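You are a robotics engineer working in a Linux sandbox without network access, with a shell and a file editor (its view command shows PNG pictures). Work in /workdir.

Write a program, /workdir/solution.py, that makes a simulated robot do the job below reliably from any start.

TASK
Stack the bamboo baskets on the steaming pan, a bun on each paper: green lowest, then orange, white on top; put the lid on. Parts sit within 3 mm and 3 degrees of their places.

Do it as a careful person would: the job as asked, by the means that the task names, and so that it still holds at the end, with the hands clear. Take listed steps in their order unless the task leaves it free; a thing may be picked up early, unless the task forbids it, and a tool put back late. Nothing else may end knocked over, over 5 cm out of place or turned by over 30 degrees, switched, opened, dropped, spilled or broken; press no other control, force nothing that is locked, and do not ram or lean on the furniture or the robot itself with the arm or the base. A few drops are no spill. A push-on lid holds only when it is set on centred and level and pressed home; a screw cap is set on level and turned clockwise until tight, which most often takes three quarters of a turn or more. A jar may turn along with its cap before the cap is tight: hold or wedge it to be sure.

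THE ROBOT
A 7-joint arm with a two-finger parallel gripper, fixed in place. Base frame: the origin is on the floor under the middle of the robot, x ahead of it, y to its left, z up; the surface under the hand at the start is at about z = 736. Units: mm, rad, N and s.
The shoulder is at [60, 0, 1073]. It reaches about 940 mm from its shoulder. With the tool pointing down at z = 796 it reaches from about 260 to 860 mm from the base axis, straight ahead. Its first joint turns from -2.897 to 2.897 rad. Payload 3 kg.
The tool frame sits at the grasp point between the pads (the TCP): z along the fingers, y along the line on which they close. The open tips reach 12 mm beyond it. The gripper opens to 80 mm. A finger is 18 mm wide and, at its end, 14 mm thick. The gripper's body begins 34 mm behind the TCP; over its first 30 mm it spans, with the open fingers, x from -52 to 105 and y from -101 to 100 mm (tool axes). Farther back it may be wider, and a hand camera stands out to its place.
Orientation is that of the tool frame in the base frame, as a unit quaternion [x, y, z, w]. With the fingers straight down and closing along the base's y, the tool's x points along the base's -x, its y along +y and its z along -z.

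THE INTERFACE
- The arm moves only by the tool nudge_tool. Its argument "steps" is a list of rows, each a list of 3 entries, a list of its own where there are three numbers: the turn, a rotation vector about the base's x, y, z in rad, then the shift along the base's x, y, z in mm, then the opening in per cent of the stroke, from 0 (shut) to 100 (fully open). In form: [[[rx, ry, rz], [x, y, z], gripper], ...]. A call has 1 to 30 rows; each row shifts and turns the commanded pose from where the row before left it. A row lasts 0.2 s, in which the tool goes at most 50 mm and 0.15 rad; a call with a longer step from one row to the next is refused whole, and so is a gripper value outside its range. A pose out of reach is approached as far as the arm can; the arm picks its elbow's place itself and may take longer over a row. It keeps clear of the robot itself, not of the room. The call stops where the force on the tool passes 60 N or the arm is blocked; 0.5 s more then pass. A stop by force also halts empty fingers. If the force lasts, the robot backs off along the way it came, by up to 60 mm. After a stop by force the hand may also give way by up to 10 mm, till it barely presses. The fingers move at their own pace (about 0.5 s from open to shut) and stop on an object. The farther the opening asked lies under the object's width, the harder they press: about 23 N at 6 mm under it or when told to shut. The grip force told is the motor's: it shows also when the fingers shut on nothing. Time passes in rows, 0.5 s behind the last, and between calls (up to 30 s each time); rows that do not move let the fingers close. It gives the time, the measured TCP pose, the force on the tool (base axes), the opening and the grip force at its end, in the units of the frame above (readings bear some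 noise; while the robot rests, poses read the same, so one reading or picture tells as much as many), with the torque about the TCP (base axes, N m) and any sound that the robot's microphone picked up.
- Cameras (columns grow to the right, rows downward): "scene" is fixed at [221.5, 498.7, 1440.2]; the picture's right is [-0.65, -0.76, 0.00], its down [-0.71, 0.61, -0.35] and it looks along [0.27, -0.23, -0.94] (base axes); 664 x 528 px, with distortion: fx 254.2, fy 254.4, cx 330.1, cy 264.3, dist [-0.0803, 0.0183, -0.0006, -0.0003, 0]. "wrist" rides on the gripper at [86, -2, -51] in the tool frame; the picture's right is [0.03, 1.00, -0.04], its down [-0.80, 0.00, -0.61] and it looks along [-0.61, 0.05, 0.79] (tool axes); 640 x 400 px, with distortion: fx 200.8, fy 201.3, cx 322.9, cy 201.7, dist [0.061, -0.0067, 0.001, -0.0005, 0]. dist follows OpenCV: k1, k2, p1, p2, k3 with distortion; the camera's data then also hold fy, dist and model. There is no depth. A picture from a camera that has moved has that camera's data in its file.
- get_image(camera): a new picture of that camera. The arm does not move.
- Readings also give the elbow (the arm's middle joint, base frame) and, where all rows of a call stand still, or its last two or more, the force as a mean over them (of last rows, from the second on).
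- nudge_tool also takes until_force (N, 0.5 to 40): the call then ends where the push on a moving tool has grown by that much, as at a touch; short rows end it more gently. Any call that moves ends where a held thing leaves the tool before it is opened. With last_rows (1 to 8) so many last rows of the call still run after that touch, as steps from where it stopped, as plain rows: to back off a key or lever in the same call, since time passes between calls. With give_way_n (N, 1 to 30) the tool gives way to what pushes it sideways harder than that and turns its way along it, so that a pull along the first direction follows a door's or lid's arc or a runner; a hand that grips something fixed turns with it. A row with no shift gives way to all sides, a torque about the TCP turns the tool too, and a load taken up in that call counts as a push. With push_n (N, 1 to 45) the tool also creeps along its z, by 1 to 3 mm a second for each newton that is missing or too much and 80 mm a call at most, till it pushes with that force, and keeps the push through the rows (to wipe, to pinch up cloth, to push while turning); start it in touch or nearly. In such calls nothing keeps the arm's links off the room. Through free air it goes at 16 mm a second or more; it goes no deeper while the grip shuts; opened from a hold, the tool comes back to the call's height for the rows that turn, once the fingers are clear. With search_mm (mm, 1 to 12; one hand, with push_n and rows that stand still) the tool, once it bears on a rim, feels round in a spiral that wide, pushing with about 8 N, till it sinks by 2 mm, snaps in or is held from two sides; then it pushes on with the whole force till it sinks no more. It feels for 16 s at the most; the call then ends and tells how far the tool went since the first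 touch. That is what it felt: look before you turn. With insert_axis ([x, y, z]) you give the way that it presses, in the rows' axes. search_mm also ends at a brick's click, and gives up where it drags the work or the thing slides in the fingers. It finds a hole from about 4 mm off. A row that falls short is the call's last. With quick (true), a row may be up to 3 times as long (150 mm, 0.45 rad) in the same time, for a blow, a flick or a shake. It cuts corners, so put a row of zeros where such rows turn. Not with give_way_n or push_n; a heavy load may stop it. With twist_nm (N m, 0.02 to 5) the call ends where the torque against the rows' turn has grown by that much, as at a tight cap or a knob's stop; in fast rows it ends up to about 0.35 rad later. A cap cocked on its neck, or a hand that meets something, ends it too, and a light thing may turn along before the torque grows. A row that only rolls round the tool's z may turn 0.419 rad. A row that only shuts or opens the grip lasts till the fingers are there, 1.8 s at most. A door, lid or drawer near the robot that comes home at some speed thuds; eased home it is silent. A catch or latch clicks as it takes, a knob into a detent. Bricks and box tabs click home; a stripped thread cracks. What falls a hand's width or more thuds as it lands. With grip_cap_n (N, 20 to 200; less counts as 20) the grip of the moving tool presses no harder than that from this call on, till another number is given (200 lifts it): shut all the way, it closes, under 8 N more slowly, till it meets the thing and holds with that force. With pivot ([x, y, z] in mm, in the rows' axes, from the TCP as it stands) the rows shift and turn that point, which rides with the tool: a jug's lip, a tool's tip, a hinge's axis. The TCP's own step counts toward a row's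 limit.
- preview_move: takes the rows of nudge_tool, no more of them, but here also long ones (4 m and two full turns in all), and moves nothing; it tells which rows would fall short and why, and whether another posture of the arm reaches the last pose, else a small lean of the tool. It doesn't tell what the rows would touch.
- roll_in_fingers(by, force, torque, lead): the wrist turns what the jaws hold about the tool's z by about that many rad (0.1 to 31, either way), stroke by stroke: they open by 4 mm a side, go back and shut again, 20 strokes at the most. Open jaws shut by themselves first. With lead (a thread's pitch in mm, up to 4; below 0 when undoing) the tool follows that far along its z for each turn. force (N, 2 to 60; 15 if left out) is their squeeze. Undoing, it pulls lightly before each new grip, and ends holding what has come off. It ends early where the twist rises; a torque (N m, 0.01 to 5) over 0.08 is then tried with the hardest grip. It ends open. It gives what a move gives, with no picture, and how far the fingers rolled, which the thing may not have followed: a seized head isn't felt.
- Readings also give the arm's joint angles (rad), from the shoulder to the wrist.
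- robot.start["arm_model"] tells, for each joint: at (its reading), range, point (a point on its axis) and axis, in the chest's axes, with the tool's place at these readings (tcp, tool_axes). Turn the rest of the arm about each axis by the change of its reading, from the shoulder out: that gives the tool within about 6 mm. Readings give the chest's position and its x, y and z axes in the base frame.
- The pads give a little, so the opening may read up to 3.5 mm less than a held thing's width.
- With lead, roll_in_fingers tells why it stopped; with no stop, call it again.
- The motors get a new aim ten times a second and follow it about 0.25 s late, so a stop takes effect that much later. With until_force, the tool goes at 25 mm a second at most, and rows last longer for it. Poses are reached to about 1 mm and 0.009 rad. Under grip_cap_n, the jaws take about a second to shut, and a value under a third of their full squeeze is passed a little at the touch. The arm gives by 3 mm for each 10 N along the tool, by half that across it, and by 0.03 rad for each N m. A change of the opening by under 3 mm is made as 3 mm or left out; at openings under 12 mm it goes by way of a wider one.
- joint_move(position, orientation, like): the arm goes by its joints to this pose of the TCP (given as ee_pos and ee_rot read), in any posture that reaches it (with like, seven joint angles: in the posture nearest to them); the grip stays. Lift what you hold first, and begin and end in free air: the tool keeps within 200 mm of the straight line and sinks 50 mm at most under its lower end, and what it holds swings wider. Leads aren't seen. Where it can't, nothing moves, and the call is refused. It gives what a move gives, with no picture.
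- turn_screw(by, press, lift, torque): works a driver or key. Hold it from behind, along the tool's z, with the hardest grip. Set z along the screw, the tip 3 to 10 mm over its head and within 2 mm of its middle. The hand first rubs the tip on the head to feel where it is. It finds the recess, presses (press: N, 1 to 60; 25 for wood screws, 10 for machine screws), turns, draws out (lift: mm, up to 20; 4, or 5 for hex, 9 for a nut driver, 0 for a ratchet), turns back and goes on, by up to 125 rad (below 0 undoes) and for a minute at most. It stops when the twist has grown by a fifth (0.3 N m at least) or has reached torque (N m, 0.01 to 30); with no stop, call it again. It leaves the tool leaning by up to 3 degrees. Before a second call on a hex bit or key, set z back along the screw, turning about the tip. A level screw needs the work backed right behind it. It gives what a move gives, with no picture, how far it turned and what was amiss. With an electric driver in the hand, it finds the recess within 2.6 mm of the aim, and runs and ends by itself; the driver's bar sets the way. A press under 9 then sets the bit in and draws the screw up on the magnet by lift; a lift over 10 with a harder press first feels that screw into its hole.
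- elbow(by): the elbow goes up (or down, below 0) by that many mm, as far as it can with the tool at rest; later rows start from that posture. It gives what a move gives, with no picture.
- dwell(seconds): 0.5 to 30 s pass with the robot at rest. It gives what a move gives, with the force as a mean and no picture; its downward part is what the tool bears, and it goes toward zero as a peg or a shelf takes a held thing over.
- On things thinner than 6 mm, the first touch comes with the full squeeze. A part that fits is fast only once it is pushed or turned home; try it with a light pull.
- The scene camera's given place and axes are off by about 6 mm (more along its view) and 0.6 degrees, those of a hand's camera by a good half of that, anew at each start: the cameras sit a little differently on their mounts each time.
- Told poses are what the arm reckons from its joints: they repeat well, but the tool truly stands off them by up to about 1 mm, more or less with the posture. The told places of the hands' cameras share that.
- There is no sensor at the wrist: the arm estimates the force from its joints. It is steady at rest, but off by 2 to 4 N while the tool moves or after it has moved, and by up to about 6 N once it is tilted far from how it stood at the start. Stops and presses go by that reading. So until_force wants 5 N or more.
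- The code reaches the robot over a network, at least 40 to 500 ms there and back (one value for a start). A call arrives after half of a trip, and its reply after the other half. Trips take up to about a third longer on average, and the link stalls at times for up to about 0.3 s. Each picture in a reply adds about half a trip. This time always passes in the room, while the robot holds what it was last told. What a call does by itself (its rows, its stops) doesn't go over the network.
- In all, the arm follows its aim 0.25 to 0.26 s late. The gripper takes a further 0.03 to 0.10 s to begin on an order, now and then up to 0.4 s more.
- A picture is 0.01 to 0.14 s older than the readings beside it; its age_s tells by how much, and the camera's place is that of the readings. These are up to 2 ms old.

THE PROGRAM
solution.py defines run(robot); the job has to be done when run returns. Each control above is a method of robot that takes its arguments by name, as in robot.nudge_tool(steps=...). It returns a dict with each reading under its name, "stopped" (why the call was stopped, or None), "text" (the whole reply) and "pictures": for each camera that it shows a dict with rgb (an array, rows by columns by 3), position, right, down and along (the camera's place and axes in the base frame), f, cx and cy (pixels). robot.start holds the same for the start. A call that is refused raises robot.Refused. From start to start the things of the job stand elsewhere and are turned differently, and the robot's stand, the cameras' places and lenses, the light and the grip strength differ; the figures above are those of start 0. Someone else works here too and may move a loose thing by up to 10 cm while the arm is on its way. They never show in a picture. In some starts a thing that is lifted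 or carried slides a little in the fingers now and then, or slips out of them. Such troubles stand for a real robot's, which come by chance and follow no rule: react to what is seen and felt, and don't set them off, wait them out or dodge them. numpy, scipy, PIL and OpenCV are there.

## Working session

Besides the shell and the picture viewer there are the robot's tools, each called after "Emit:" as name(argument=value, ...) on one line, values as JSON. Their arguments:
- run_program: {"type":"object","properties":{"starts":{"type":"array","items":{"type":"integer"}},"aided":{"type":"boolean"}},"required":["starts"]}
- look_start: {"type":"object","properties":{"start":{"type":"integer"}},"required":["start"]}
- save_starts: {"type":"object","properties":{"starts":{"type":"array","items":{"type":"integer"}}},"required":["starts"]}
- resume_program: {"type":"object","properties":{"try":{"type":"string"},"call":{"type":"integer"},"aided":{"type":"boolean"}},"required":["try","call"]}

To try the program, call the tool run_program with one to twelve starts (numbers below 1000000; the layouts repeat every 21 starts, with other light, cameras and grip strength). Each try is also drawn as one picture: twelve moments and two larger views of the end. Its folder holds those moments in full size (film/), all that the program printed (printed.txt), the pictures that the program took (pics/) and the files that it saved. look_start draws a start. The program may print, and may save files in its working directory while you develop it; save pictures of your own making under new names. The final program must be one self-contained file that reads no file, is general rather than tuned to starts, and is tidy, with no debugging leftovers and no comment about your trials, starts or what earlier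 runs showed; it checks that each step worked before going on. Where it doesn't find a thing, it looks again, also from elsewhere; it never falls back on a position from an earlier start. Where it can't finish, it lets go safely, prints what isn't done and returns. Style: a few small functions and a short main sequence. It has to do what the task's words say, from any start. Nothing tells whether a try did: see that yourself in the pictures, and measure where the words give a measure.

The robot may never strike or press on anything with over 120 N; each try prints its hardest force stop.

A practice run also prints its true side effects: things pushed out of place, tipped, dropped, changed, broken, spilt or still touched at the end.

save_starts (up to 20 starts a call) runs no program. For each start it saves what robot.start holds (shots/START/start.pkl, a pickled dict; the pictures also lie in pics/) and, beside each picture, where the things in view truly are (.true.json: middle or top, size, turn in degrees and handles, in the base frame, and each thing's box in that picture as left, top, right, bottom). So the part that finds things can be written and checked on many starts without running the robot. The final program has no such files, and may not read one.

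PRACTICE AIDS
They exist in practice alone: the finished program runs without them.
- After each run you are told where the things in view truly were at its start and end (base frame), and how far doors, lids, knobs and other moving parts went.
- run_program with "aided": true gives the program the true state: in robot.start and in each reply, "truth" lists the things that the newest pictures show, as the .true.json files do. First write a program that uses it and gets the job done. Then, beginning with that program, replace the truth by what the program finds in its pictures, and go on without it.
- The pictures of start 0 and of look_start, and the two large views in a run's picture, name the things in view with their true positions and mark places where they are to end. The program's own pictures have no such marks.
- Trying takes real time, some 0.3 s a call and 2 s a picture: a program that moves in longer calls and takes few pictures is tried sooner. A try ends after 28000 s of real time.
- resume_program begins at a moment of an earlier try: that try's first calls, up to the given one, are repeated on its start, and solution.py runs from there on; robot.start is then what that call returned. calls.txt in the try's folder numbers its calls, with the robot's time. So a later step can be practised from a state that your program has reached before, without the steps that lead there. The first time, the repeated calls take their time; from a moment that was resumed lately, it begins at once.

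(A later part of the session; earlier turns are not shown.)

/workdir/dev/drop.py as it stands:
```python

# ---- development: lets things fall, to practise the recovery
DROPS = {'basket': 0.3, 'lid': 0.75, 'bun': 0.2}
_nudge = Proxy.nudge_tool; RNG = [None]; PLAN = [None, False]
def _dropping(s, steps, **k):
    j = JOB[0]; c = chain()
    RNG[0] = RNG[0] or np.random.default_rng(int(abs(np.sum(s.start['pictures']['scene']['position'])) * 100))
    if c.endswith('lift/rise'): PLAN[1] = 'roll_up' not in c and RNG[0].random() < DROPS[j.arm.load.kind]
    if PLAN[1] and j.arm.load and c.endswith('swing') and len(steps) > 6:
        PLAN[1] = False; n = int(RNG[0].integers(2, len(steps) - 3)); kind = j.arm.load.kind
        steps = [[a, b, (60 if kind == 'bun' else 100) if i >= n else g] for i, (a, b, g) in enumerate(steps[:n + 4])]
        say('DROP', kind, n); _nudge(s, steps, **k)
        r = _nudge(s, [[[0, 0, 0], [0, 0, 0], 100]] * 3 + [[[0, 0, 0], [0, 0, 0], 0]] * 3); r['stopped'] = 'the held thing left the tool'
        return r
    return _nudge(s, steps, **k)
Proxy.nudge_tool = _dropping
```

```bash
cd /workdir && ls && wc -l dev/vis.py dev/act.py && cat dev/build.sh && cat dev/vis.py
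```

```text
dev
pics
runs
shots
solution.py
start0
  505 dev/vis.py
  641 dev/act.py
 1146 total
#!/bin/sh
cd /workdir; cat dev/vis.py dev/act.py > dev/full.py
case "$1" in final) cat dev/full.py;; drop) cat dev/full.py dev/log.py dev/drop.py;; *) cat dev/full.py dev/log.py;; esac > solution.py
python3 -c "import ast;ast.parse(open('solution.py').read())"; wc -l solution.py
"""Stacks three bamboo baskets with buns on the steaming pan and puts the lid on.

Lengths are in mm, angles in rad. The shapes are those of a kit of nominal size. The kit's
real scale, the table's height and the hand camera's mounting error are measured on the pan.
"""
import itertools
from collections import namedtuple
from contextlib import suppress
from dataclasses import dataclass, field, replace

import cv2
import numpy as np
from numpy.linalg import norm
from scipy import ndimage
from scipy.optimize import least_squares
from scipy.spatial import cKDTree
from scipy.spatial.distance import cdist
from scipy.spatial.transform import Rotation

LAYERS = ("green", "orange", "white")
PROFILES = {  # the (radius, height) of circles on each kind of thing
    "pan": [(85.6, 58), (68, 64)],
    "basket": [(75, 0.5), (74.5, 22), (75, 44), (68.5, 50), (65, 50), (65, 42), (65, 34), (65, 24)],
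    "lid": [(75, 0.5), (75, 18), (55, 23), (35, 27), (12, 52), (9, 55)],
    "bun": [(15.4, 0), (16.8, 2), (17.9, 4.5), (18.5, 7), (18.7, 10), (18.4, 13), (17.6, 16), (16.1, 19), (13.9, 21.5),
            (4, 30)],
}
HOLES = np.concatenate([18 * k * np.exp(2j * np.pi * np.arange(6 * k) / (6 * k)) for k in (1, 2, 3)])
PAPERS = np.array([[36 * np.cos(a), 36 * np.sin(a), 12] for a in np.radians([90, 210, 330])])
FLANGE_RADIUS, PAPER_RADIUS, BUN_MIDDLE = 85.6, 22, 11
MIDDLES = {"basket": 30, "lid": 15, "bun": BUN_MIDDLE}
PLATE_HEIGHT, FLOOR_HEIGHT, BASKET_PITCH, TRAY_FLOOR, TRAY_RIM = 58, 12, 44, 4, 11.5
FINGER = [(9, 15, -7, 12.2), (10, 18.5, -12, -7), (10, 22, -17, -12), (10.5, 26, -34, -17)]
HAND = [([-21, -102, -110], [21, 102, -34]), ([-54, -25, -110], [-21, 25, -45]), ([72, -22, -110], [118, 22, -46]),
        ([21, -12, -110], [72, 12, -68]), ([-50, -95, -170], [50, 95, -100]), ([-48, -48, -290], [48, 48, -170])]
ROUGH_TABLE = 738
PLAUSIBLE, SURE = 0.6, 0.74  # the support needed to confirm a known thing, and to believe in a new one
PLEATED = 0.85  # the support that a round thing gets only if it has a bun's pleats
UP = np.array([0.0, 0.0, 1.0])


# ---------------------------------------------------------------- geometry

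def turn(vector):
    return Rotation.from_rotvec(vector).as_matrix()


def heading(angle):
    return np.stack([np.cos(angle), np.sin(angle), np.zeros_like(angle)], -1)


def circle(radius, height, count):
    return radius * heading(np.arange(count) * 2 * np.pi / count) + height * UP


def grid(centre, half, step):
    """A square of level points around the centre."""
    x, y = np.mgrid[-half:half + step:step, -half:half + step:step]
    return np.stack([x, y, 0 * x], -1) + centre


def apart(a, b):
    """The distance as seen from above."""
    return norm((np.asarray(a) - b)[..., :2], axis=-1)


@dataclass(eq=False)
class Thing:
    kind: str
    pos: np.ndarray  # the middle of its foot
    scale: float
    rot: np.ndarray = field(default_factory=lambda: np.eye(3))
    colour: str = ""
    support: float = 0.0  # the share of its edges that the last picture bore out

    def at(self, points):
        return self.pos + self.scale * np.asarray(points, float) @ self.rot.T

    def surface(self):
        count = 48 if self.kind == "bun" else 96
        return self.at(np.concatenate([circle(r, z, count) for r, z in PROFILES[self.kind]]))

    def middle(self):
        return self.at(MIDDLES[self.kind] * UP)

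    def slant(self):
        """The turn that takes the vertical to the thing's axis."""
        hinge = np.cross(UP, self.rot[:, 2])
        return hinge * np.arctan2(norm(hinge), self.rot[2, 2]) / (norm(hinge) + 1e-9)

    def is_upright(self):
        return norm(self.slant()) < 0.25

    def is_like(self, other):
        return (self.kind, self.colour) == (other.kind, other.colour)

    def overlaps(self, other):
        return apart(self.pos, other.pos) < 0.8 * self.scale * sum(max(PROFILES[t.kind])[0] for t in (self, other))

    def carried(self, shift, rot):
        """The thing after a turn about the origin and a shift."""
        return replace(self, pos=shift + rot @ self.pos, rot=rot @ self.rot)

    def slanted(self, slant, rise=0.0):
        """The thing turned about its middle to another slant."""
        new = replace(self, rot=turn(slant))
        return replace(new, pos=self.pos + self.middle() - new.middle() + rise * UP)

    def levelled(self, height):
        return replace(self, pos=np.r_[self.pos[:2], height], rot=turn(np.arctan2(*self.rot[1::-1, 0]) * UP))


def hand_boxes(opening):
    """The lower and upper corners of boxes that enclose the hand, in tool axes; the fingers come first."""
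    fingers = [np.sort([[-half, side * opening / 2, back], [half, side * (opening / 2 + thick), front]], axis=0)
               for side in (1, -1) for half, thick, back, front in FINGER]
    return np.array(fingers + HAND, float)


# ---------------------------------------------------------------- seeing

class View:
    """A picture with its camera model, corrected by a shift and turn on the mount and by colour gains."""

    def __init__(self, picture, mount=np.zeros(6), gains=1.0):
        axes = np.array([picture["right"], picture["down"], picture["along"]], float).T
        self.picture = picture
        self.pos = picture["position"] + axes @ mount[:3]
        self.rot = axes @ turn(mount[3:])
        self.focal = np.array([picture["f"], picture.get("fy", picture["f"])])
        self.centre = np.array([picture["cx"], picture["cy"]])
        self.dist = np.array(picture.get("dist", np.zeros(5)), float)
        self.rgb = np.minimum(picture["rgb"] * np.float32(gains), 255)
        self.clear = np.ones(self.rgb.shape[:2], np.float32)

    def project(self, points):
        local = (points - self.pos) @ self.rot
        x, y = np.moveaxis(local[..., :2] / np.maximum(local[..., 2:], 1.0), -1, 0)
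        k1, k2, p1, p2, k3 = self.dist
        r2 = np.minimum(x * x + y * y, 5.0)
        gain = 1 + r2 * (k1 + r2 * (k2 + r2 * k3)) + 2 * np.clip(p1 * y + p2 * x, -0.1, 0.1)
        return np.stack([x * gain + p2 * r2, y * gain + p1 * r2], -1) * self.focal + self.centre

    def rays(self, pixels):
        bent = ((pixels - self.centre) / self.focal).reshape(-1, 1, 2)
        flat = cv2.undistortPoints(bent, np.eye(3), self.dist)[:, 0]
        return np.c_[flat, np.ones(len(flat))] @ self.rot.T

    @staticmethod
    def read(image, pixels):
        table = pixels.astype(np.float32).reshape(len(pixels), -1, 2)
        return cv2.remap(image, table, None, cv2.INTER_LINEAR).reshape(pixels.shape[:-1] + image.shape[2:])

    def colours(self, points):
        return self.read(self.rgb, self.project(points))

    def shows(self, points):
        return self.read(self.clear, self.project(points)) > 0.99

    def overlooks(self, points):
        """Whether the points are seen steeply enough to be placed well."""
        return apart(points, self.pos) < 1.7 * (self.pos[2] - points[..., 2])

    def without(self, solids):
        """The same view with these convex solids, each given by points, masked out."""
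        masked = object.__new__(View)
        masked.__dict__.update(self.__dict__, clear=self.clear.copy())
        for points in solids:
            hull = cv2.convexHull(np.round(self.project(points)).astype(np.int32))
            cv2.fillConvexPoly(masked.clear, hull, 0)
            cv2.polylines(masked.clear, [hull], True, 0, 3)
        return masked


def warmth(rgb):
    """High on bamboo; about zero or below on paper, metal and the table."""
    return (rgb[..., 0] - rgb[..., 2]) / (rgb[..., 0] + rgb[..., 2] + 20)


def peaks(score, least, size):
    """The indices of the local maxima over a least value, best first."""
    found = np.argwhere((score == ndimage.maximum_filter(score, size)) & (score > least))
    return sorted(map(tuple, found), key=lambda index: -score[index])


def meeting_point(origin_a, ray_a, origin_b, ray_b):
    """The point of ray b that is nearest to ray a, and by how much the rays miss."""
    a, b = np.linalg.lstsq(np.c_[ray_a, -ray_b], origin_b - origin_a, rcond=None)[0]
    return origin_b + b * ray_b, norm(origin_a + a * ray_a - origin_b - b * ray_b)


def dark_spots(view, centre, half, step):
    """Spots like the pan's holes in a level square, as complex numbers x + iy."""
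    points = grid(centre, half, step)
    grey = view.colours(points).mean(-1)
    plain = cv2.morphologyEx(grey, cv2.MORPH_CLOSE, np.ones((int(11 / step) | 1,) * 2))
    depth = plain - grey
    dark = (depth > 0.15 * plain + 5) & (depth > 0.5 * ndimage.maximum_filter(depth, int(9 / step)))
    _, _, stats, middles = cv2.connectedComponentsWithStats(dark.astype(np.uint8))
    sizes = stats[:, 2:4] * step
    xy = points[0, 0, :2] + step * middles[(sizes.min(1) > 3.5) & (sizes.max(1) < 13), ::-1]
    return xy[:, 0] + 1j * xy[:, 1]


def see_pan(view, centre, half, step):
    """The pan whose plate is as high as the centre and the places of the holes that were seen; else None."""
    spots = dark_spots(view, centre, half, step)
    tree = cKDTree(np.c_[spots.real, spots.imag])
    a, b = spots[tree.query_pairs(44, output_type="ndarray")].T
    guesses = ((a + b)[:, None] / 2 + (a - b)[:, None] / 36 * HOLES)[abs(a - b) > 29]
    if not len(guesses):
        return None
    misses, nearest = tree.query(np.stack([guesses.real, guesses.imag], -1))
    best = np.minimum(misses, 4).sum(1).argmin()
    hit = misses[best] < 4
    if hit.sum() < 24:
        return None
    holes = spots[nearest[best, hit]]
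    spin, middle = np.polyfit(HOLES[hit], holes, 1)
    pan = Thing("pan", np.array([middle.real, middle.imag, centre[2] - PLATE_HEIGHT * abs(spin)]),
                abs(spin), turn(np.angle(spin) * UP))
    return pan, np.c_[holes.real, holes.imag, np.full(len(holes), centre[2])]


def fit_mount(sightings):
    """The camera's mounting error, the pan and the misfit in px, from several (view, pan, holes)."""
    first = sightings[0][1]
    pattern = np.c_[HOLES.real, HOLES.imag, np.full(len(HOLES), PLATE_HEIGHT)]
    matches = [(view.picture, view.project(holes), cKDTree(replace(pan, rot=first.rot).at(pattern)).query(holes)[1])
               for view, pan, holes in sightings]

    def moved(x):
        return replace(first, pos=first.pos + x[6:9], scale=first.scale + x[9], rot=turn(x[10] * UP) @ first.rot)

    def errors(x):
        misses = [View(picture, x[:6]).project(moved(x).at(pattern[which])) - pixels
                  for picture, pixels, which in matches]
        return np.r_[x[:3] / 4, x[3:6] / 0.01, np.concatenate(misses).ravel()]

    result = least_squares(errors, np.zeros(11), x_scale="jac", loss="soft_l1", f_scale=0.5)
    return result.x[:6], moved(result.x), np.percentile(abs(result.fun), 90)


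def white_balance(sightings):
    """The colour gains that make the pan's plate grey."""
    metal = np.concatenate([view.colours(pan.at(circle(45, PLATE_HEIGHT, 40))) for view, pan, _ in sightings])
    tint = np.median((metal + 1) / (metal[:, 1:2] + 1), axis=0)
    return tint.max() / tint


def in_open(view, basket, points):
    """Which points in a basket the camera sees over its rim."""
    eye, local = ((p - basket.pos) @ basket.rot / basket.scale for p in (view.pos, points))
    crossing = local + (eye - local) * (50 - local[..., 2:]) / (eye[2] - local[..., 2:])
    return (norm(crossing[..., :2], axis=-1) < 63) & view.shows(points)


def turned_to_papers(view, basket):
    """The basket turned about its axis so that its papers lie where the picture is white."""
    discs = (PAPERS[:, None] + np.r_[circle(10, 0, 8), circle(19, 0, 24)]).reshape(-1, 3)

    def whiteness(guess):
        points = guess.at(discs)
        rgb = view.colours(points)
        return ((np.clip((0.12 - warmth(rgb)) * 12, -1, 1) - (rgb[:, 0] < 60)) * in_open(view, guess, points)).sum()

    turns = np.radians(sorted(range(-60, 60, 3), key=abs))
    return max((replace(basket, rot=basket.rot @ turn(a * UP)) for a in turns), key=whiteness)


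def model_edges(view, thing):
    """The visible points on a thing's outline and papers, with normals in the picture that lead off it."""
    def normals(points):
        pixels = view.project(points)
        along = np.roll(pixels, 1, 0) - np.roll(pixels, -1, 0)
        across = along[:, ::-1] * [1, -1] / (norm(along, axis=1, keepdims=True) + 1e-9)
        return across * np.sign((across * (pixels - pixels.mean(0))).sum(1, keepdims=True))

    surface = thing.surface()
    outline = surface[cv2.convexHull(view.project(surface).astype(np.float32), returnPoints=False)[:, 0]]
    edges = [np.c_[outline, normals(outline)][view.shows(outline)]]
    if thing.kind == "basket":
        for paper in PAPERS:
            rim = thing.at(paper + circle(PAPER_RADIUS, 0, 30))
            edges.append(np.c_[rim, -normals(rim)][in_open(view, thing, rim)])
    return np.hsplit(np.concatenate(edges), [3])


def picture_edges(view, pixels, normals, reach, bamboo):
    """How far along each normal the picture has an edge, whether it has one, and whether it could show one."""
    steps = np.arange(-reach - 1.5, reach + 1.6, 0.5)
    line = pixels[:, None] + normals[:, None] * steps[:, None]
    strip = view.read(view.rgb, line)
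    if bamboo and reach > 2.5:
        slope = -ndimage.gaussian_filter1d(np.clip(warmth(strip), 0, 0.22), 2, axis=1, order=1) / 0.006
    elif bamboo:
        slope = -ndimage.gaussian_filter1d(strip[..., 0] - strip[..., 2], 1.2, axis=1, order=1) / 2
    else:
        slope = norm(ndimage.gaussian_filter1d(strip, 1.2, axis=1, order=1) @ (2.5 * np.eye(3) - 0.5), axis=-1) / 2.5
    clear = ndimage.minimum_filter1d(view.read(view.clear, line) > 0.99, 7, axis=1)
    slope, middle = slope * clear, len(steps) // 2
    best = (slope * np.exp(-0.5 * (steps / reach) ** 2))[:, 2:-2].argmax(1) + 2
    rows = np.arange(len(best))
    best = best + np.argmax([slope[rows, best + k] for k in (-1, 0, 1)], axis=0) - 1
    before, top, after = (slope[rows, best + k] for k in (-1, 0, 1))
    fine = np.clip((after - before) / np.maximum(2 * top - before - after, 1e-6), -1, 1)
    telling = clear[:, middle - 1:middle + 2].all(1) & ((warmth(strip[:, middle:]).min(1) < 0.15) | (not bamboo))
    return steps[best] + 0.25 * fine, telling & (top > np.maximum(1, np.maximum(before, after))), telling


def match_edges(view, thing, reach):
    """For each point on a thing's edges: its px per step of six motions, and what the picture has there."""
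    points, normals = model_edges(view, thing)
    if len(points) < 16:
        return np.zeros((1, 6)), np.zeros(1), *np.zeros((2, 1), bool)
    pixels = view.project(points)
    motions = [*np.eye(3), *(np.cross(axis, points - thing.pos) / 60 for axis in np.eye(3))]
    rates = np.array([((view.project(points + motion) - pixels) * normals).sum(1) for motion in motions]).T
    return rates, *picture_edges(view, pixels, normals, reach, thing.kind in ("basket", "lid"))


def fit(views, thing, slack=8, free=False):
    """The thing moved by up to about slack onto its edges in the pictures: level, or also free to rise and tilt."""
    used = np.array([1, 1, free, free, free, thing.kind == "basket"])
    moved, px_per_mm = np.zeros(6), views[0].focal[0] / norm(thing.pos - views[0].pos)
    for reach in np.maximum(slack * px_per_mm * np.array([1, 0.7, 0.4, 0.2, 0, 0]), 2.0):
        rates, offsets, found, telling = map(np.concatenate, zip(*(match_edges(v, thing, reach) for v in views)))
        rates, change = rates * used, np.zeros(6)
        for spread in reach * np.array([1, 0.5, 0.3, 0.3, 0.3]):
            weighted = rates.T * found / (1 + ((offsets - rates @ change) / spread) ** 2) ** 2
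            change = np.linalg.solve(weighted @ rates + 0.3 * np.eye(6), weighted @ offsets - 0.3 * moved)
        moved += change
        borne_out = found & (abs(offsets - rates @ change) < 1.2)
        thing = replace(thing, pos=thing.pos + change[:3], rot=turn(change[3:] / 60) @ thing.rot,
                        support=borne_out.mean() / max(telling.mean(), 0.6))
    return thing


def refit(view, thing):
    """A known basket or lid moved level onto its edges; a small error in its height doesn't count against it."""
    level = fit([view], thing, 5)
    return replace(level, support=max(level.support, fit([view], level, 5, free=True).support))


def distinct(guesses):
    """The plausible guesses that overlap no better one."""
    things = []
    for guess in sorted(guesses, key=lambda thing: -thing.support):
        if guess.support > PLAUSIBLE and not any(guess.overlaps(other) for other in things):
            things.append(guess)
    return things


def is_woven(view, lid):
    """Whether the picture is evenly straw-coloured where the lid's top would be."""
    top = lid.at(np.concatenate([circle(r, 25, 40) for r in (25, 35, 45, 55)]))
    red, green, _ = view.colours(top)[view.shows(top)].T
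    return len(red) > 100 and np.percentile(red, 6) > 0.58 * np.percentile(red, 90) and green.sum() > 0.65 * red.sum()


def bamboo_spots(view, centre, half, scale):
    """Where rings of bamboo seem to stand as high as the centre, in a square around it."""
    points = grid(centre + 30 * UP, half + 100, 4)
    warm = np.clip((warmth(view.colours(points)) - 0.03) / 0.07, 0, 1)
    radii = apart(grid(UP, 100, 4), UP) / scale
    wall, around = abs(radii - 66) < 7, abs(radii - 85) < 7
    score = cv2.filter2D(warm, -1, wall / wall.sum() - 0.5 * around / around.sum()) * view.overlooks(points)
    return [points[index] - 30 * UP for index in peaks(score, 0.4, 15)]


def see_bamboo(view, centre, half, scale):
    """The baskets and lids that stand as high as the centre, in a square around it."""
    things = []
    for foot in bamboo_spots(view, centre, half, scale):
        lid = fit([view], Thing("lid", foot, scale), 25)
        basket = fit([view], turned_to_papers(view, fit([view], Thing("basket", foot, scale), 25)))
        if basket.support > lid.support:
            things.append(basket)
        elif is_woven(view, lid):
            things.append(lid)
    return distinct(things)


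def fit_propped(views, thing):
    """The basket or lid, which may be propped on something, at whichever slant suits the pictures best."""
    guesses = [thing, thing.slanted(0 * UP, 40)]
    for angle in (0.25, 0.55, 0.85):
        guesses += [thing.slanted(slant, 60 * (angle - norm(thing.slant()))) for slant in circle(angle, 0, 8)]
    for slack, keep in ((25, 12), (15, 4), (8, 1)):
        if thing.kind == "basket":
            guesses = [turned_to_papers(views[0], guess) for guess in guesses]
        guesses = sorted((fit(views, guess, slack, free=True) for guess in guesses), key=lambda t: -t.support)[:keep]
    return guesses[0]


def pleats(view, bun, shifts):
    """For each shift of a bun, the share of the texture on it that is pleats winding up to its top."""
    radii = np.arange(5, 16)
    heights = np.interp(radii, [4, 7, 12, 16], [27.5, 26, 23.7, 19])
    rings = np.array([circle(r, z, 96) @ turn(0.002 * max(r - 7, 0) ** 2 * UP).T for r, z in zip(radii, heights)])
    waves = np.fft.rfft(np.log(view.colours(bun.at(rings) + shifts[:, None, None]).mean(-1) + 10))
    return (abs(waves[..., 13:16].mean(1)) ** 2).sum(-1) / ((abs(waves[..., 4:]) ** 2).mean(1).sum(-1) + 1e-4)


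def fit_bun(view, bun):
    """The bun moved onto its pleats, where they show, and onto its outline; both count as support."""
    shifts = grid(np.zeros(3), 10, 1.25).reshape(-1, 3)
    shares = pleats(view, bun, shifts)
    shift, slack = (shifts[shares.argmax()], 0) if shares.max() > 0.3 else (0, 3)
    bun = fit([view], replace(bun, pos=bun.pos + shift), slack)
    colour = bun_colour(np.median(view.colours(bun.at(circle(10, 24, 24))), axis=0))
    return replace(bun, colour=colour, support=0.8 * bun.support + 0.6 * shares.max())


def ripple(views, bun, radius, height):
    """How much the brightness ripples along the visible parts of a circle on a bun."""
    ring = bun.at(circle(radius, height, 96))
    greys = np.array([np.log(view.colours(ring).mean(-1) + 10) for view in views])
    facing = np.array([(ring - bun.middle()) @ (view.pos - bun.pos) > 8 * norm(view.pos - bun.pos) for view in views])
    return abs(greys - ndimage.median_filter(greys, (1, 7), mode="wrap"))[facing].sum() / (facing.sum() + 3)


def fit_tipped(views, bun):
    """The bun at whichever slant best explains its outline, its pleated top and its smooth foot."""
    bun = fit(views, bun, 15, free=True)
    slants = np.concatenate([[0 * UP]] + [circle(angle, 0, 18) for angle in (0.9, 1.6, 2.3)])
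    return max((fit(views, bun.slanted(slant), 5, free=True) for slant in slants),
               key=lambda guess: guess.support + 3 * (ripple(views, guess, 14, 21) - ripple(views, guess, 18, 6)))


def bun_colour(rgb):
    red, green, blue = rgb + 5
    if green < 1.26 * blue and red < 1.5 * blue:
        return "white"
    return "green" if green > 0.97 * red else "orange"


def see_buns(view, centre, half, scale):
    """The buns that stand about as high as the centre, in a square around it."""
    middles = grid(centre + BUN_MIDDLE * scale * UP, half, 2.5)
    sight = middles - view.pos
    side = np.cross(sight, [1, 0, 0])
    axes = [a / norm(a, axis=-1, keepdims=True) for a in (side, np.cross(sight, side))]
    spokes = np.stack([x * axes[0] + y * axes[1] for x, y, _ in circle(1, 0, 24)], 2)
    inner, outer = (view.project(middles[:, :, None] + (17.7 * scale + d) * spokes) for d in (-2.5, 2.5))
    inside, outside = (np.log(view.read(view.rgb, pixels) + 15) for pixels in (inner, outer))
    contrast = norm((inside - outside) @ (2.5 * np.eye(3) - 0.5), axis=-1) * view.read(view.clear, outer)
    mottling = norm((inside - inside.mean(-1, keepdims=True)).std(2), axis=-1)
    score = (contrast / (contrast + 0.3)).mean(2) - mottling - ~view.overlooks(middles)
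    feet = middles - BUN_MIDDLE * scale * UP
    return distinct([fit_bun(view, Thing("bun", feet[index], scale)) for index in peaks(score, 0.3, 5)[:24]])


def is_table(view, points):
    red, green, blue = np.moveaxis(view.colours(points) + 10, -1, 0)
    return (green > 1.1 * red) & (blue > 0.97 * red)


def is_on_table(view, bun):
    return is_table(view, bun.at(circle(26, 5, 24))).mean() > 0.55


def see_tray_rim(view, bun):
    """Points on and beyond the tray's rim around a bun; none if it lies on the bare table."""
    if is_on_table(view, bun):
        return np.empty((0, 3))
    points = grid(bun.at((TRAY_RIM - TRAY_FLOOR) * UP), 48, 2)
    beyond = ndimage.binary_opening(is_table(view, points), np.ones((2, 2)))
    return points[ndimage.binary_dilation(beyond, apart(grid(UP, 8, 2), UP) < 8.5)]


def stereo_points(first, second):
    """The places of corners that two nearby views both show."""
    a, b = (view.rgb.mean(-1).astype(np.uint8) for view in (first, second))
    mask = cv2.erode(first.clear, np.ones((15, 15))).astype(np.uint8)
    corners = cv2.goodFeaturesToTrack(a, 900, 0.02, 4, mask=mask)
    if corners is None:
        return []
    guesses = second.project(first.pos + 500 * first.rays(corners))[:, None].astype(np.float32, order="C")
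    matches, tracked, _ = cv2.calcOpticalFlowPyrLK(a, b, corners, guesses, winSize=(13, 13), maxLevel=2,
                                                   flags=cv2.OPTFLOW_USE_INITIAL_FLOW)
    pairs = itertools.compress(zip(first.rays(corners), second.rays(matches)), tracked[:, 0])
    meetings = [meeting_point(first.pos, one, second.pos, other) for one, other in pairs]
    return [point for point, miss in meetings if miss < 2.5]


def board_through(points, table):
    """Points all over the steep board, such as a leaflet, on which most of the given points lie."""
    if len(points) < 20:
        return np.empty((0, 3))
    a, b, c = np.random.default_rng(0).choice(points, (3, 500))
    normals = np.cross(b - a, c - a)
    normals /= norm(normals, axis=1, keepdims=True) + 1e-9
    near = (abs(points @ normals.T - (a * normals).sum(1)) < 8) & (apart(normals, 0) > 0.6)
    points = points[near[:, near.sum(0).argmax()]]
    points = points[cKDTree(points).query_ball_point(points, 45, return_length=True) > 3]
    if len(points) < 20:
        return np.empty((0, 3))
    middle = points.mean(0)
    normal = np.linalg.svd(points - middle)[2][2]
    across = np.cross(UP, normal) / apart(normal, 0)
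    slope = np.cross(normal, across) / apart(normal, 0)
    ends = (points - middle) @ across
    along, rise = np.mgrid[ends.min() - 12:ends.max() + 20:10, table - middle[2]:points[:, 2].max() - middle[2] + 40:10]
    return middle + along.reshape(-1, 1) * across + rise.reshape(-1, 1) * slope
```

```bash
cd /workdir && sed -n 1,420p dev/act.py
```

```text
# ---------------------------------------------------------------- moving

SHOULDER = np.array([60.0, 0.0, 1073.0])
DOWN = np.diag([-1.0, 1.0, -1.0])
STILL = (np.zeros(3), np.zeros(3))
MID_TWIST, MAX_STRETCH, WRIST_RADIUS = 0.95, 714, 58
YAWS = np.radians(np.arange(0, 360, 10))
PITCHES = (0, 0.1, -0.1, 0.2, -0.2, 0.3, -0.3, 0.45, 0.6, 0.75, 0.9)
# Where, how wide and how hard to take a thing. A steeply pitched hand grips higher, by rise per rad, to clear the rim.
Grip = namedtuple("Grip", "points rise standoffs rolls width spare force")
GRIPS = {
    "basket": Grip([(0, 70, 32), (0, -70, 32)], 22, [0], [0], 9, 20, 40),
    "lid": Grip([(0, 0, 46)], 0, [0], [0], 24, 24, 40),
    "bun": Grip([(0, 0, BUN_MIDDLE)], 0, [6, 8, 10, 12], [0, -0.15, 0.15], 36, 8, 20),
}
TOLERANCE = 1.8  # how far off its place a part may be seen; the rest of the 3 mm is left for errors of sight


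class Setback(Exception):
    """A step went wrong, but may be tried again."""


class Stuck(Exception):
    """The job can't be carried on."""


def bearing(points):
    return np.arctan2(points[..., 1] - SHOULDER[1], points[..., 0] - SHOULDER[0])


def around_robot(radius, angle, height):
    return SHOULDER * [1, 1, 0] + np.asarray(radius)[..., None] * heading(angle) + np.multiply.outer(height, UP)


def attitude(yaw, pitch=0.0, roll=0.0):
    """The axes of a tool that points about down; a pitch over zero raises the camera."""
    angles = np.stack(np.broadcast_arrays(yaw, pitch, roll), -1)
    return Rotation.from_euler("ZYX", angles.reshape(-1, 3)).as_matrix().reshape(*angles.shape, 3) @ DOWN


def twist(pos, rot):
    """How far the wrist is turned from having the camera on the robot's side."""
    yaw = np.arctan2(-rot[..., 1, 0], -rot[..., 0, 0])
    return (yaw - bearing(pos) - MID_TWIST + np.pi) % (2 * np.pi) - np.pi + MID_TWIST


def polar(pos, rot):
    """A pose as its radius, bearing, height, twist, pitch and roll."""
    lean = Rotation.from_matrix(rot @ DOWN).as_euler("ZYX")[1:]
    return np.r_[apart(pos, SHOULDER), bearing(pos), pos[2], twist(pos, rot), lean]


def stretch(pos, rot):
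    """The distance from the shoulder to the wrist."""
    reach = np.einsum("...i,...ij->...j", pos - SHOULDER, rot)
    return np.hypot(reach[..., 2] - 207, apart(reach, 0) - 88)


def in_reach(pos, rot):
    return pos - 1.1 * np.maximum(stretch(pos, rot) - MAX_STRETCH, 0)[..., None] * heading(bearing(pos))


def box_points(box, counts=(2, 2, 2)):
    return np.array(list(itertools.product(*map(np.linspace, *box, counts))))


def wrist_balls(pos, rot):
    """The middles of balls that enclose the wrist and the forearm, which bulges to the left."""
    axis, back = rot[:, 2], SHOULDER + 100 * UP - pos
    left = np.cross(axis, back) / norm(np.cross(axis, back))
    wrist = pos - 207 * axis + 88 * np.cross(left, axis)
    forearm = (SHOULDER - wrist) / norm(SHOULDER - wrist)
    balls = np.array([[-20, 0], [30, 0], [75, 0], [30, 90], [80, 90], [0, 180], [60, 180], [0, 270]])
    return wrist + balls @ [left, forearm]


def merit(pos, rot, boxes, obstacles):
    """How good a pose is: mainly the room in mm that the hand has there, less what it strains the arm."""
    span, off_middle = stretch(pos, rot), abs(twist(pos, rot) - MID_TWIST)
    if not 260 < span < MAX_STRETCH or off_middle > (2.8 if span < 650 else 2.5):
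        return -np.inf
    local = rot.T @ (obstacles - pos).T
    beyond = np.maximum(boxes[:, 0, :, None] - local, local - boxes[:, 1, :, None])
    gaps = (norm(np.maximum(beyond, 0), axis=1) + np.minimum(beyond.max(1), 0)).min(1, initial=99)
    wrist_gap = cdist(wrist_balls(pos, rot), obstacles).min(initial=999) - WRIST_RADIUS
    room = min(gaps[:-len(HAND)].min(), gaps[-len(HAND):].min() / 2, wrist_gap / 3)
    return 6 * (1 - np.exp(-room / 4)) - max(span - 695, 0) / 15 - 0.05 * off_middle ** 2


class Arm:
    """The arm with its gripper, its camera and what it holds."""

    def __init__(self, robot):
        self.robot, self.readings = robot, robot.start
        self.opening, self.mount, self.gains = 80.0, np.zeros(6), 1.0
        self.load = None  # the thing held, in tool axes
        self.lost_at = None  # where a thing has slipped out

    @property
    def pos(self):
        return np.array(self.readings["ee_pos"], float)

    @property
    def rot(self):
        return Rotation.from_quat(self.readings["ee_rot"]).as_matrix()

    def send(self, moves, **options):
        rows = [[list(spin), list(shift), self.opening / 0.8] for spin, shift in moves]
        for first in range(0, len(rows), 30):
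            self.readings = self.robot.nudge_tool(steps=rows[first:first + 30], **options)
            gone = "left the tool" in str(self.readings["stopped"])
            if self.load and (gone or self.readings["width"] < 0.4 * GRIPS[self.load.kind].width):
                kind, self.lost_at, self.load, self.opening = self.load.kind, self.held().pos, None, 40
                raise Setback(f"the {kind} slipped out of the fingers")
            if self.readings["stopped"]:
                return

    def follow(self, poses, step=45, **options):
        moves = []
        for (pos, rot), (next_pos, next_rot) in zip([(self.pos, self.rot), *poses], poses):
            spin, shift = Rotation.from_matrix(next_rot @ rot.T).as_rotvec(), next_pos - pos
            count = int(max(norm(shift) / step, norm(spin) / 0.14)) + 1
            moves += [(spin / count, shift / count)] * count
        self.send(moves + [STILL] * 2, **options)

    def lower(self, pos, rot, step=5, via=()):
        """Lines up over a pose, or over a point on the way, and feels down to it; gives how far off the tool ends."""
        way = [*via, pos]
        self.follow([(point, rot) for point in [np.r_[way[0][:2], self.pos[2]], *way]], step, until_force=7)
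        return norm(self.pos - pos)

    def rise(self, by):
        self.follow([(in_reach(self.pos + by * UP, self.rot), self.rot)], by / 3)

    def unwind(self):
        """Changes to the plain posture, with the elbow up and the shoulder facing the tool."""
        self.readings = self.robot.elbow(by=300)
        with suppress(self.robot.Refused):
            self.readings = self.robot.joint_move(position=self.readings["ee_pos"], orientation=self.readings["ee_rot"],
                                                  like=[bearing(self.pos), 0, 0, 1.9, 0, 1.2, -MID_TWIST])

    def grip(self, opening, **options):
        self.opening, self.load = min(opening, 80.0), None
        self.send([STILL], **options)
        return self.readings["width"]

    def set_down(self, pos, rot, leeway):
        """Lowers the held thing to a pose and lets go, unless it touches more than leeway above; tells which."""
        if self.lower(pos + 9 * UP, rot) < 3:
            self.lower(pos - 1.5 * UP, rot, 2)
        if norm(self.pos - pos) > leeway:
            return False
        pos = np.r_[pos[:2], self.pos[2] + 1]
        for _ in range(5):
            if apart(self.held().pos, pos + rot @ self.load.pos) > 0.55:
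                self.follow([(pos, rot)])
        self.let_go()
        return True

    def let_go(self):
        """Opens the fingers and draws them off. Bamboo that clings to one, and so moves along, is twisted free."""
        thing, width = self.held(), self.readings["width"]
        self.grip(width + (5 if thing.kind == "bun" else 20))
        for spin in (0.15, 0.25, 0.35, 0.35):
            if thing.kind == "bun" or abs((fit([self.view()], thing, 12).pos - thing.pos) @ self.rot[:, 1]) < 4:
                break
            self.follow([(self.pos, turn(angle * UP) @ self.rot) for angle in (spin, -spin, spin, 0)])
            self.grip(width + 3)
            self.grip(width + 20)
        self.rise(45)

    def hold(self, thing):
        self.load, self.lost_at = thing.carried(-self.rot.T @ self.pos, self.rot.T), None

    def held(self):
        return self.load.carried(self.pos, self.rot)

    def pose_for(self, place, spin):
        """The tool's pose that has the held thing in this place, turned by spin about its axis."""
        rot = turn(spin * UP) @ place.rot @ self.load.rot.T
        return place.pos - rot @ self.load.pos, rot

    def view(self):
        picture = self.robot.get_image(camera="wrist")["pictures"]["wrist"]
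        boxes = np.maximum(hand_boxes(self.readings["width"])[:2 * len(FINGER) + 1], [-999, -999, -60])
        return View(picture, self.mount, self.gains).without([box_points(box) @ self.rot.T + self.pos for box in boxes])


# ---------------------------------------------------------------- the job

class Job:
    """What is known of the table, and the steps of the work."""

    def __init__(self, robot):
        self.arm = Arm(robot)
        self.table, self.scale = ROUGH_TABLE, 1.0
        self.stack, self.buns, self.loose = [], [], []  # from the pan up; in the top basket; on the table
        self.leaflet, self.tray_rim = np.empty((2, 0, 3))
        self.bad_grips = []
        self.drift = np.zeros(3)  # by how much a part that is set again is expected to miss its aim
        self.taken = []  # the things taken from the table or the tray, as they stood there

    def obstacles(self, near, reach, but=None):
        things = [thing for thing in self.stack + self.buns + self.loose if thing is not but]
        points = np.concatenate([self.leaflet, self.tray_rim, *(thing.surface() for thing in things)])[::2]
        return points[apart(points, near) < reach]

    def safe_heights(self, path, rots):
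        """How high the tool has to be at each pose to pass over everything, with what it holds."""
        relief = np.full((300, 300), self.table + 55 * self.scale)
        points = self.obstacles(SHOULDER, 1400)
        np.maximum.at(relief, tuple((points[:, :2] / 10 + 150).astype(int).T), points[:, 2])
        parts = [box_points(box, (3, 7, 3)) for box in hand_boxes(80)]
        hand = np.concatenate(parts + ([self.arm.load.surface()] if self.arm.load else [])) @ rots.transpose(0, 2, 1)
        balls = np.array([wrist_balls(pos, rot) - pos for pos, rot in zip(path, rots)])
        sag = WRIST_RADIUS + 150 * np.maximum(0.85 + rots[:, 2:, 2:], 0)  # a leaning tool brings the forearm down
        hand = np.concatenate([hand, balls - sag * UP], axis=1)
        x, y, _ = ((hand + path[:, None]) / 10 + 150).astype(int).T
        return (ndimage.maximum_filter(relief, 7)[x, y].T - hand[..., 2]).max(1) + 18

    def travel(self, pos, rot):
        """Goes to a pose; first unwinds the arm, high over the table, if its shoulder has turned away."""
        angle = bearing(self.arm.pos)
        if not self.arm.load and abs(self.arm.readings["joint angles"][0] - angle) > 1.5:
            self.swing(around_robot(550, angle, self.table + 420), attitude(angle + MID_TWIST))
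            self.arm.unwind()
        self.swing(pos, rot)

    def swing(self, pos, rot):
        """Swings round the base to a pose, or to as far above it as is safe."""
        start, end = polar(self.arm.pos, self.arm.rot), polar(pos, rot)
        count = 2 + int(norm((end - start) / [35, 0.05, 45, 0.12, 0.12, 0.12]))
        radius, angle, height, wrist, pitch, roll = np.linspace(start, end, count).T
        if self.arm.load:
            height[1:-1] = height.min()
        rots = attitude(angle + wrist, pitch, roll)
        path = in_reach(around_robot(radius, angle, height), rots)
        height = np.maximum(height, self.safe_heights(path, rots))
        path[:, 2] = np.minimum(np.maximum.accumulate(height), np.maximum.accumulate(height[::-1])[::-1])
        self.arm.follow(list(zip(in_reach(path, rots), rots)))
        if self.arm.readings["stopped"]:
            raise Setback(f"the arm was stopped: {self.arm.readings['stopped']}")

    def look(self, point, distance=200, wrist=1.3, pitch=0.35):
        """A view of a point; at the usual pitch it is from straight above."""
        rot = attitude(bearing(point) + wrist, pitch)
        self.travel(point - rot @ (distance * np.array([-0.38, 0, 0.925]) + [88, 0, -52]), rot)
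        view = self.arm.view()
        return view.without([self.arm.held().surface()]) if self.arm.load else view

    def sweep(self, angle):
        """Views of the whole table, beginning at this bearing."""
        for radius, wrist in ((700, 1.3), (430, 1.3), (720, 2.4), (520, -0.6)):
            for offset in (-0.5, 0, 0.5, 1, -1):
                yield self.look(around_robot(radius, np.clip(angle + offset, -2.5, 2.5), self.table), 340, wrist, 0.2)

    def find_pan(self):
        scene = View(self.arm.robot.start["pictures"]["scene"])
        others = (self.look(around_robot(480, angle, self.table), 420, 0, 0) for angle in (0, 0.8, 1.6, -0.8, -1.6))
        for view in itertools.chain([scene], others):
            found = see_pan(view, around_robot(300, 0, self.table + PLATE_HEIGHT), 850, 1.5)
            if found:
                yield found[0]

    def calibrate(self):
        """Measures the camera's mounting, the table's height and the kit's scale on the pan's holes."""
        for pan in self.find_pan():
            sightings = []
            for pose in [(330, -1.2, 0), (200, -1.2, 0.3), (210, 0, -0.4), (320, 0, 0.3), (170, 0, 0.2),
                         (210, 1.3, -0.3), (190, 2.7, 0), (300, 1.3, 0.35), (170, 1.3, 0.35)]:
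                view = self.look(pan.at(PLATE_HEIGHT * UP), *pose)
                found = see_pan(view, pan.at(PLATE_HEIGHT * UP), 190, 0.5)
                if found:
                    pan = found[0]
                    sightings = [s for s in sightings if apart(s[1].pos, pan.pos) < 30] + [(view, *found)]
            if len(sightings) >= 6:
                mount, pan, misfit = fit_mount(sightings)
                if misfit < 0.6:
                    self.arm.mount, self.arm.gains = mount, white_balance(sightings)
                    self.stack, self.table, self.scale = [pan], pan.pos[2], pan.scale
                    return
        raise Stuck("the steaming pan was not found")

    def find_leaflet(self):
        """Places the leaflet that stands behind the work, so that the hand can keep off it."""
        pan, views = self.stack[0].pos, []
        rot = attitude(bearing(pan), -0.45)
        for side in (120, 40, -40, -120):
            self.travel(around_robot(apart(pan, SHOULDER), bearing(pan), self.table + 330) + side * rot[:, 1], rot)
            views.append(self.arm.view())
        points = np.reshape([p for pair in zip(views, views[1:]) for p in stereo_points(*pair)], (-1, 3))
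        self.leaflet = board_through(points[(apart(points, pan) < 750) & (points[:, 2] > self.table + 70)], self.table)

    def note(self, view):
        """Brings the list of loose things up to date; gives those that the view shows."""
        view = view.without([thing.surface() for thing in self.stack] + [self.leaflet] * bool(len(self.leaflet)))
        below, tray = np.r_[view.pos[:2], self.table], TRAY_FLOOR * self.scale
        half = min(1.7 * (view.pos[2] - self.table), 420)
        guesses = see_bamboo(view, below, half, self.scale)
        for bun in see_buns(view, below + tray * UP, half, self.scale):
            sight = (bun.pos - view.pos) / (view.pos[2] - bun.pos[2])
            guesses.append(replace(bun, pos=bun.pos + tray * sight * is_on_table(view, bun)))
        seen = distinct([new for new in guesses if new.kind == "bun" or new.support > SURE
                         or any(old.kind == new.kind and apart(old.pos, new.pos) < 4 for old in self.loose)])
        self.loose = seen + [old for old in self.loose if not any(old.overlaps(new) for new in seen)
                             and not (norm(old.pos - view.pos) < 280 and view.shows(old.surface()).all())]
        return seen

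    def survey(self):
        self.calibrate()
        self.find_leaflet()
        for view in itertools.islice(self.sweep(bearing(self.stack[0].pos)), 3):
            self.note(view)

    def look_closely(self, guess, wrists=(1.3, 2.3, 0.3)):
        """The guessed thing as one of a few close views shows it, if it stands there upright; else None."""
        def matches(thing):
            return thing.is_like(guess) and thing.overlaps(guess)

        for wrist in wrists:
            view = self.look(guess.at(20 * UP), 190 if guess.kind == "bun" else 230, wrist)
            seen = next(filter(matches, self.note(view)), None)
            if guess.kind == "bun":
                self.tray_rim = np.r_[self.tray_rim[apart(self.tray_rim, guess.pos) > 60], see_tray_rim(view, guess)]
            if seen and (guess.kind != "bun" or seen.support > PLEATED):
                return seen
        self.loose = [thing for thing in self.loose if not matches(thing)]
        return None

    def find_standing(self, wanted):
        """A thing like the wanted one that stands upright on the table or the tray; else None."""
        def appeal(thing):
            others = [other.pos for other in self.loose + self.stack if other is not thing]
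            return thing.support > SURE, apart(others, thing.pos).min()

        search = self.sweep(bearing(self.stack[0].pos))
        for _ in range(36):
            if guesses := list(filter(wanted.is_like, self.loose)):
                if thing := self.look_closely(max(guesses, key=appeal)):
                    return thing
            elif view := next(search, None):
                self.note(view)
        return None

    def examine(self, thing):
        """A thing that may lie at any slant, as close views from all round show it."""
        distance, fit_slanted = (150, fit_tipped) if thing.kind == "bun" else (250, fit_propped)
        poses = (1.3, 0.35), (2.9, -0.3), (0.95, -0.3), (-1, -0.3)
        return fit_slanted([self.look(thing.middle(), distance, *pose) for pose in poses], thing)

    def find_fallen(self, wanted):
        """A thing like the wanted one that has come to lie somewhere new, at whatever slant; else None."""
        known = [thing.pos for thing in self.stack + self.loose if thing.kind != "bun" or thing.support > PLEATED]
        views = itertools.chain([self.look(wanted.pos, 340)], self.sweep(bearing(wanted.pos)))
        for view in itertools.islice(views, 11):
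            area = np.r_[view.pos[:2], self.table], 300, self.scale
            if wanted.kind == "bun":
                guesses = filter(wanted.is_like, see_buns(view.without([t.surface() for t in self.stack]), *area))
            else:
                guesses = [fit_propped([view], replace(wanted, pos=foot)) for foot in bamboo_spots(view, *area)]
            for guess in sorted(guesses, key=lambda guess: apart(guess.pos, wanted.pos)):
                if guess.support > 0.5 and apart(known, guess.pos).min() > 10:
                    thing = guess.kind == "bun" and self.look_closely(guess, [1.3]) or self.examine(guess)
                    if thing.support > SURE and (thing.kind == "bun" or apart(known, thing.pos).min() > 10):
                        if thing.kind != "bun":
                            self.loose.append(thing)
                        return thing
        return None

    def find(self, kind, colour=""):
        """The next thing of this kind to take: first one that has slipped out, last one that lies askew."""
        lost_at, self.arm.lost_at = self.arm.lost_at, None
        near = self.stack[0].pos if lost_at is None else lost_at
        wanted = Thing(kind, np.r_[near[:2], self.table], self.scale, colour=colour)
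        for search in [self.find_fallen] * (lost_at is not None) + [self.find_standing, self.find_fallen]:
            if thing := search(wanted):
                return thing
        raise Stuck(f"no {(colour + ' ' + kind).strip()} was found")

    def see_top(self, view):
        """The top of the stack as a view shows it, or None. Takes note if the whole stack has been moved."""
        top = self.stack[-1]
        if top.kind == "pan":
            found = see_pan(view, top.at(PLATE_HEIGHT * UP), 190, 0.5)
            new = found and replace(top, pos=np.r_[found[0].pos[:2], self.table], rot=found[0].rot)
        else:
            new = refit(view.without([bun.surface() for bun in self.buns]), top)
            if new.support < PLAUSIBLE:
                new = next((t for t in see_bamboo(view, top.pos, 40, self.scale) if t.kind == top.kind), None)
        if new and apart(new.pos, top.pos) > 5:
            spin = new.rot @ top.rot.T
            for things in (self.stack, self.buns):
                things[:] = [thing.carried(new.pos - spin @ top.pos, spin) for thing in things]
        return new

    def off_axis(self, thing):
        return (thing.pos - self.stack[0].pos) * [1, 1, 0]

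    def seat(self, kind):
        """Where the next basket or the lid belongs; baskets are turned so that the wrist reaches all papers."""
        top = self.stack[-1]
        if top.kind == "basket":
            return Thing(kind, top.at(BASKET_PITCH * UP) - 0.6 * self.off_axis(top), self.scale, top.rot)
        handy = heading(bearing(top.pos) + MID_TWIST + np.pi / 2)
        rot = max((top.rot @ turn(a * UP) for a in YAWS[::6]), key=lambda rot: rot[:, 0] @ handy)
        return Thing(kind, top.at(PLATE_HEIGHT * UP), self.scale, rot)

    def plan_grip(self, thing, place):
        """The merit, the offset from the thing and the tool's axes of the best grip for standing it in a place."""
        grip, slant, floor = GRIPS[thing.kind], turn(thing.slant()), thing.surface()[:, 2].min() - thing.pos[2]
        wide, narrow = (hand_boxes(grip.width * self.scale + share * grip.spare) for share in (1, 0.5))
        here, there = (self.obstacles(t.pos, 420, thing) for t in (thing, place))
        best = (-np.inf, None, None)
        corners = np.concatenate([box_points(box) for box in wide])
        for pitch, roll, middle, standoff in itertools.product(PITCHES, grip.rolls, grip.points, grip.standoffs):
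            lean = attitude(0, pitch, roll)
            point = self.scale * (middle - standoff * lean[:, 2] + grip.rise * max(pitch - 0.3, 0) * UP)
            cost = 2 * abs(pitch) + 4 * abs(roll) + 0.15 * (standoff - grip.standoffs[0])
```

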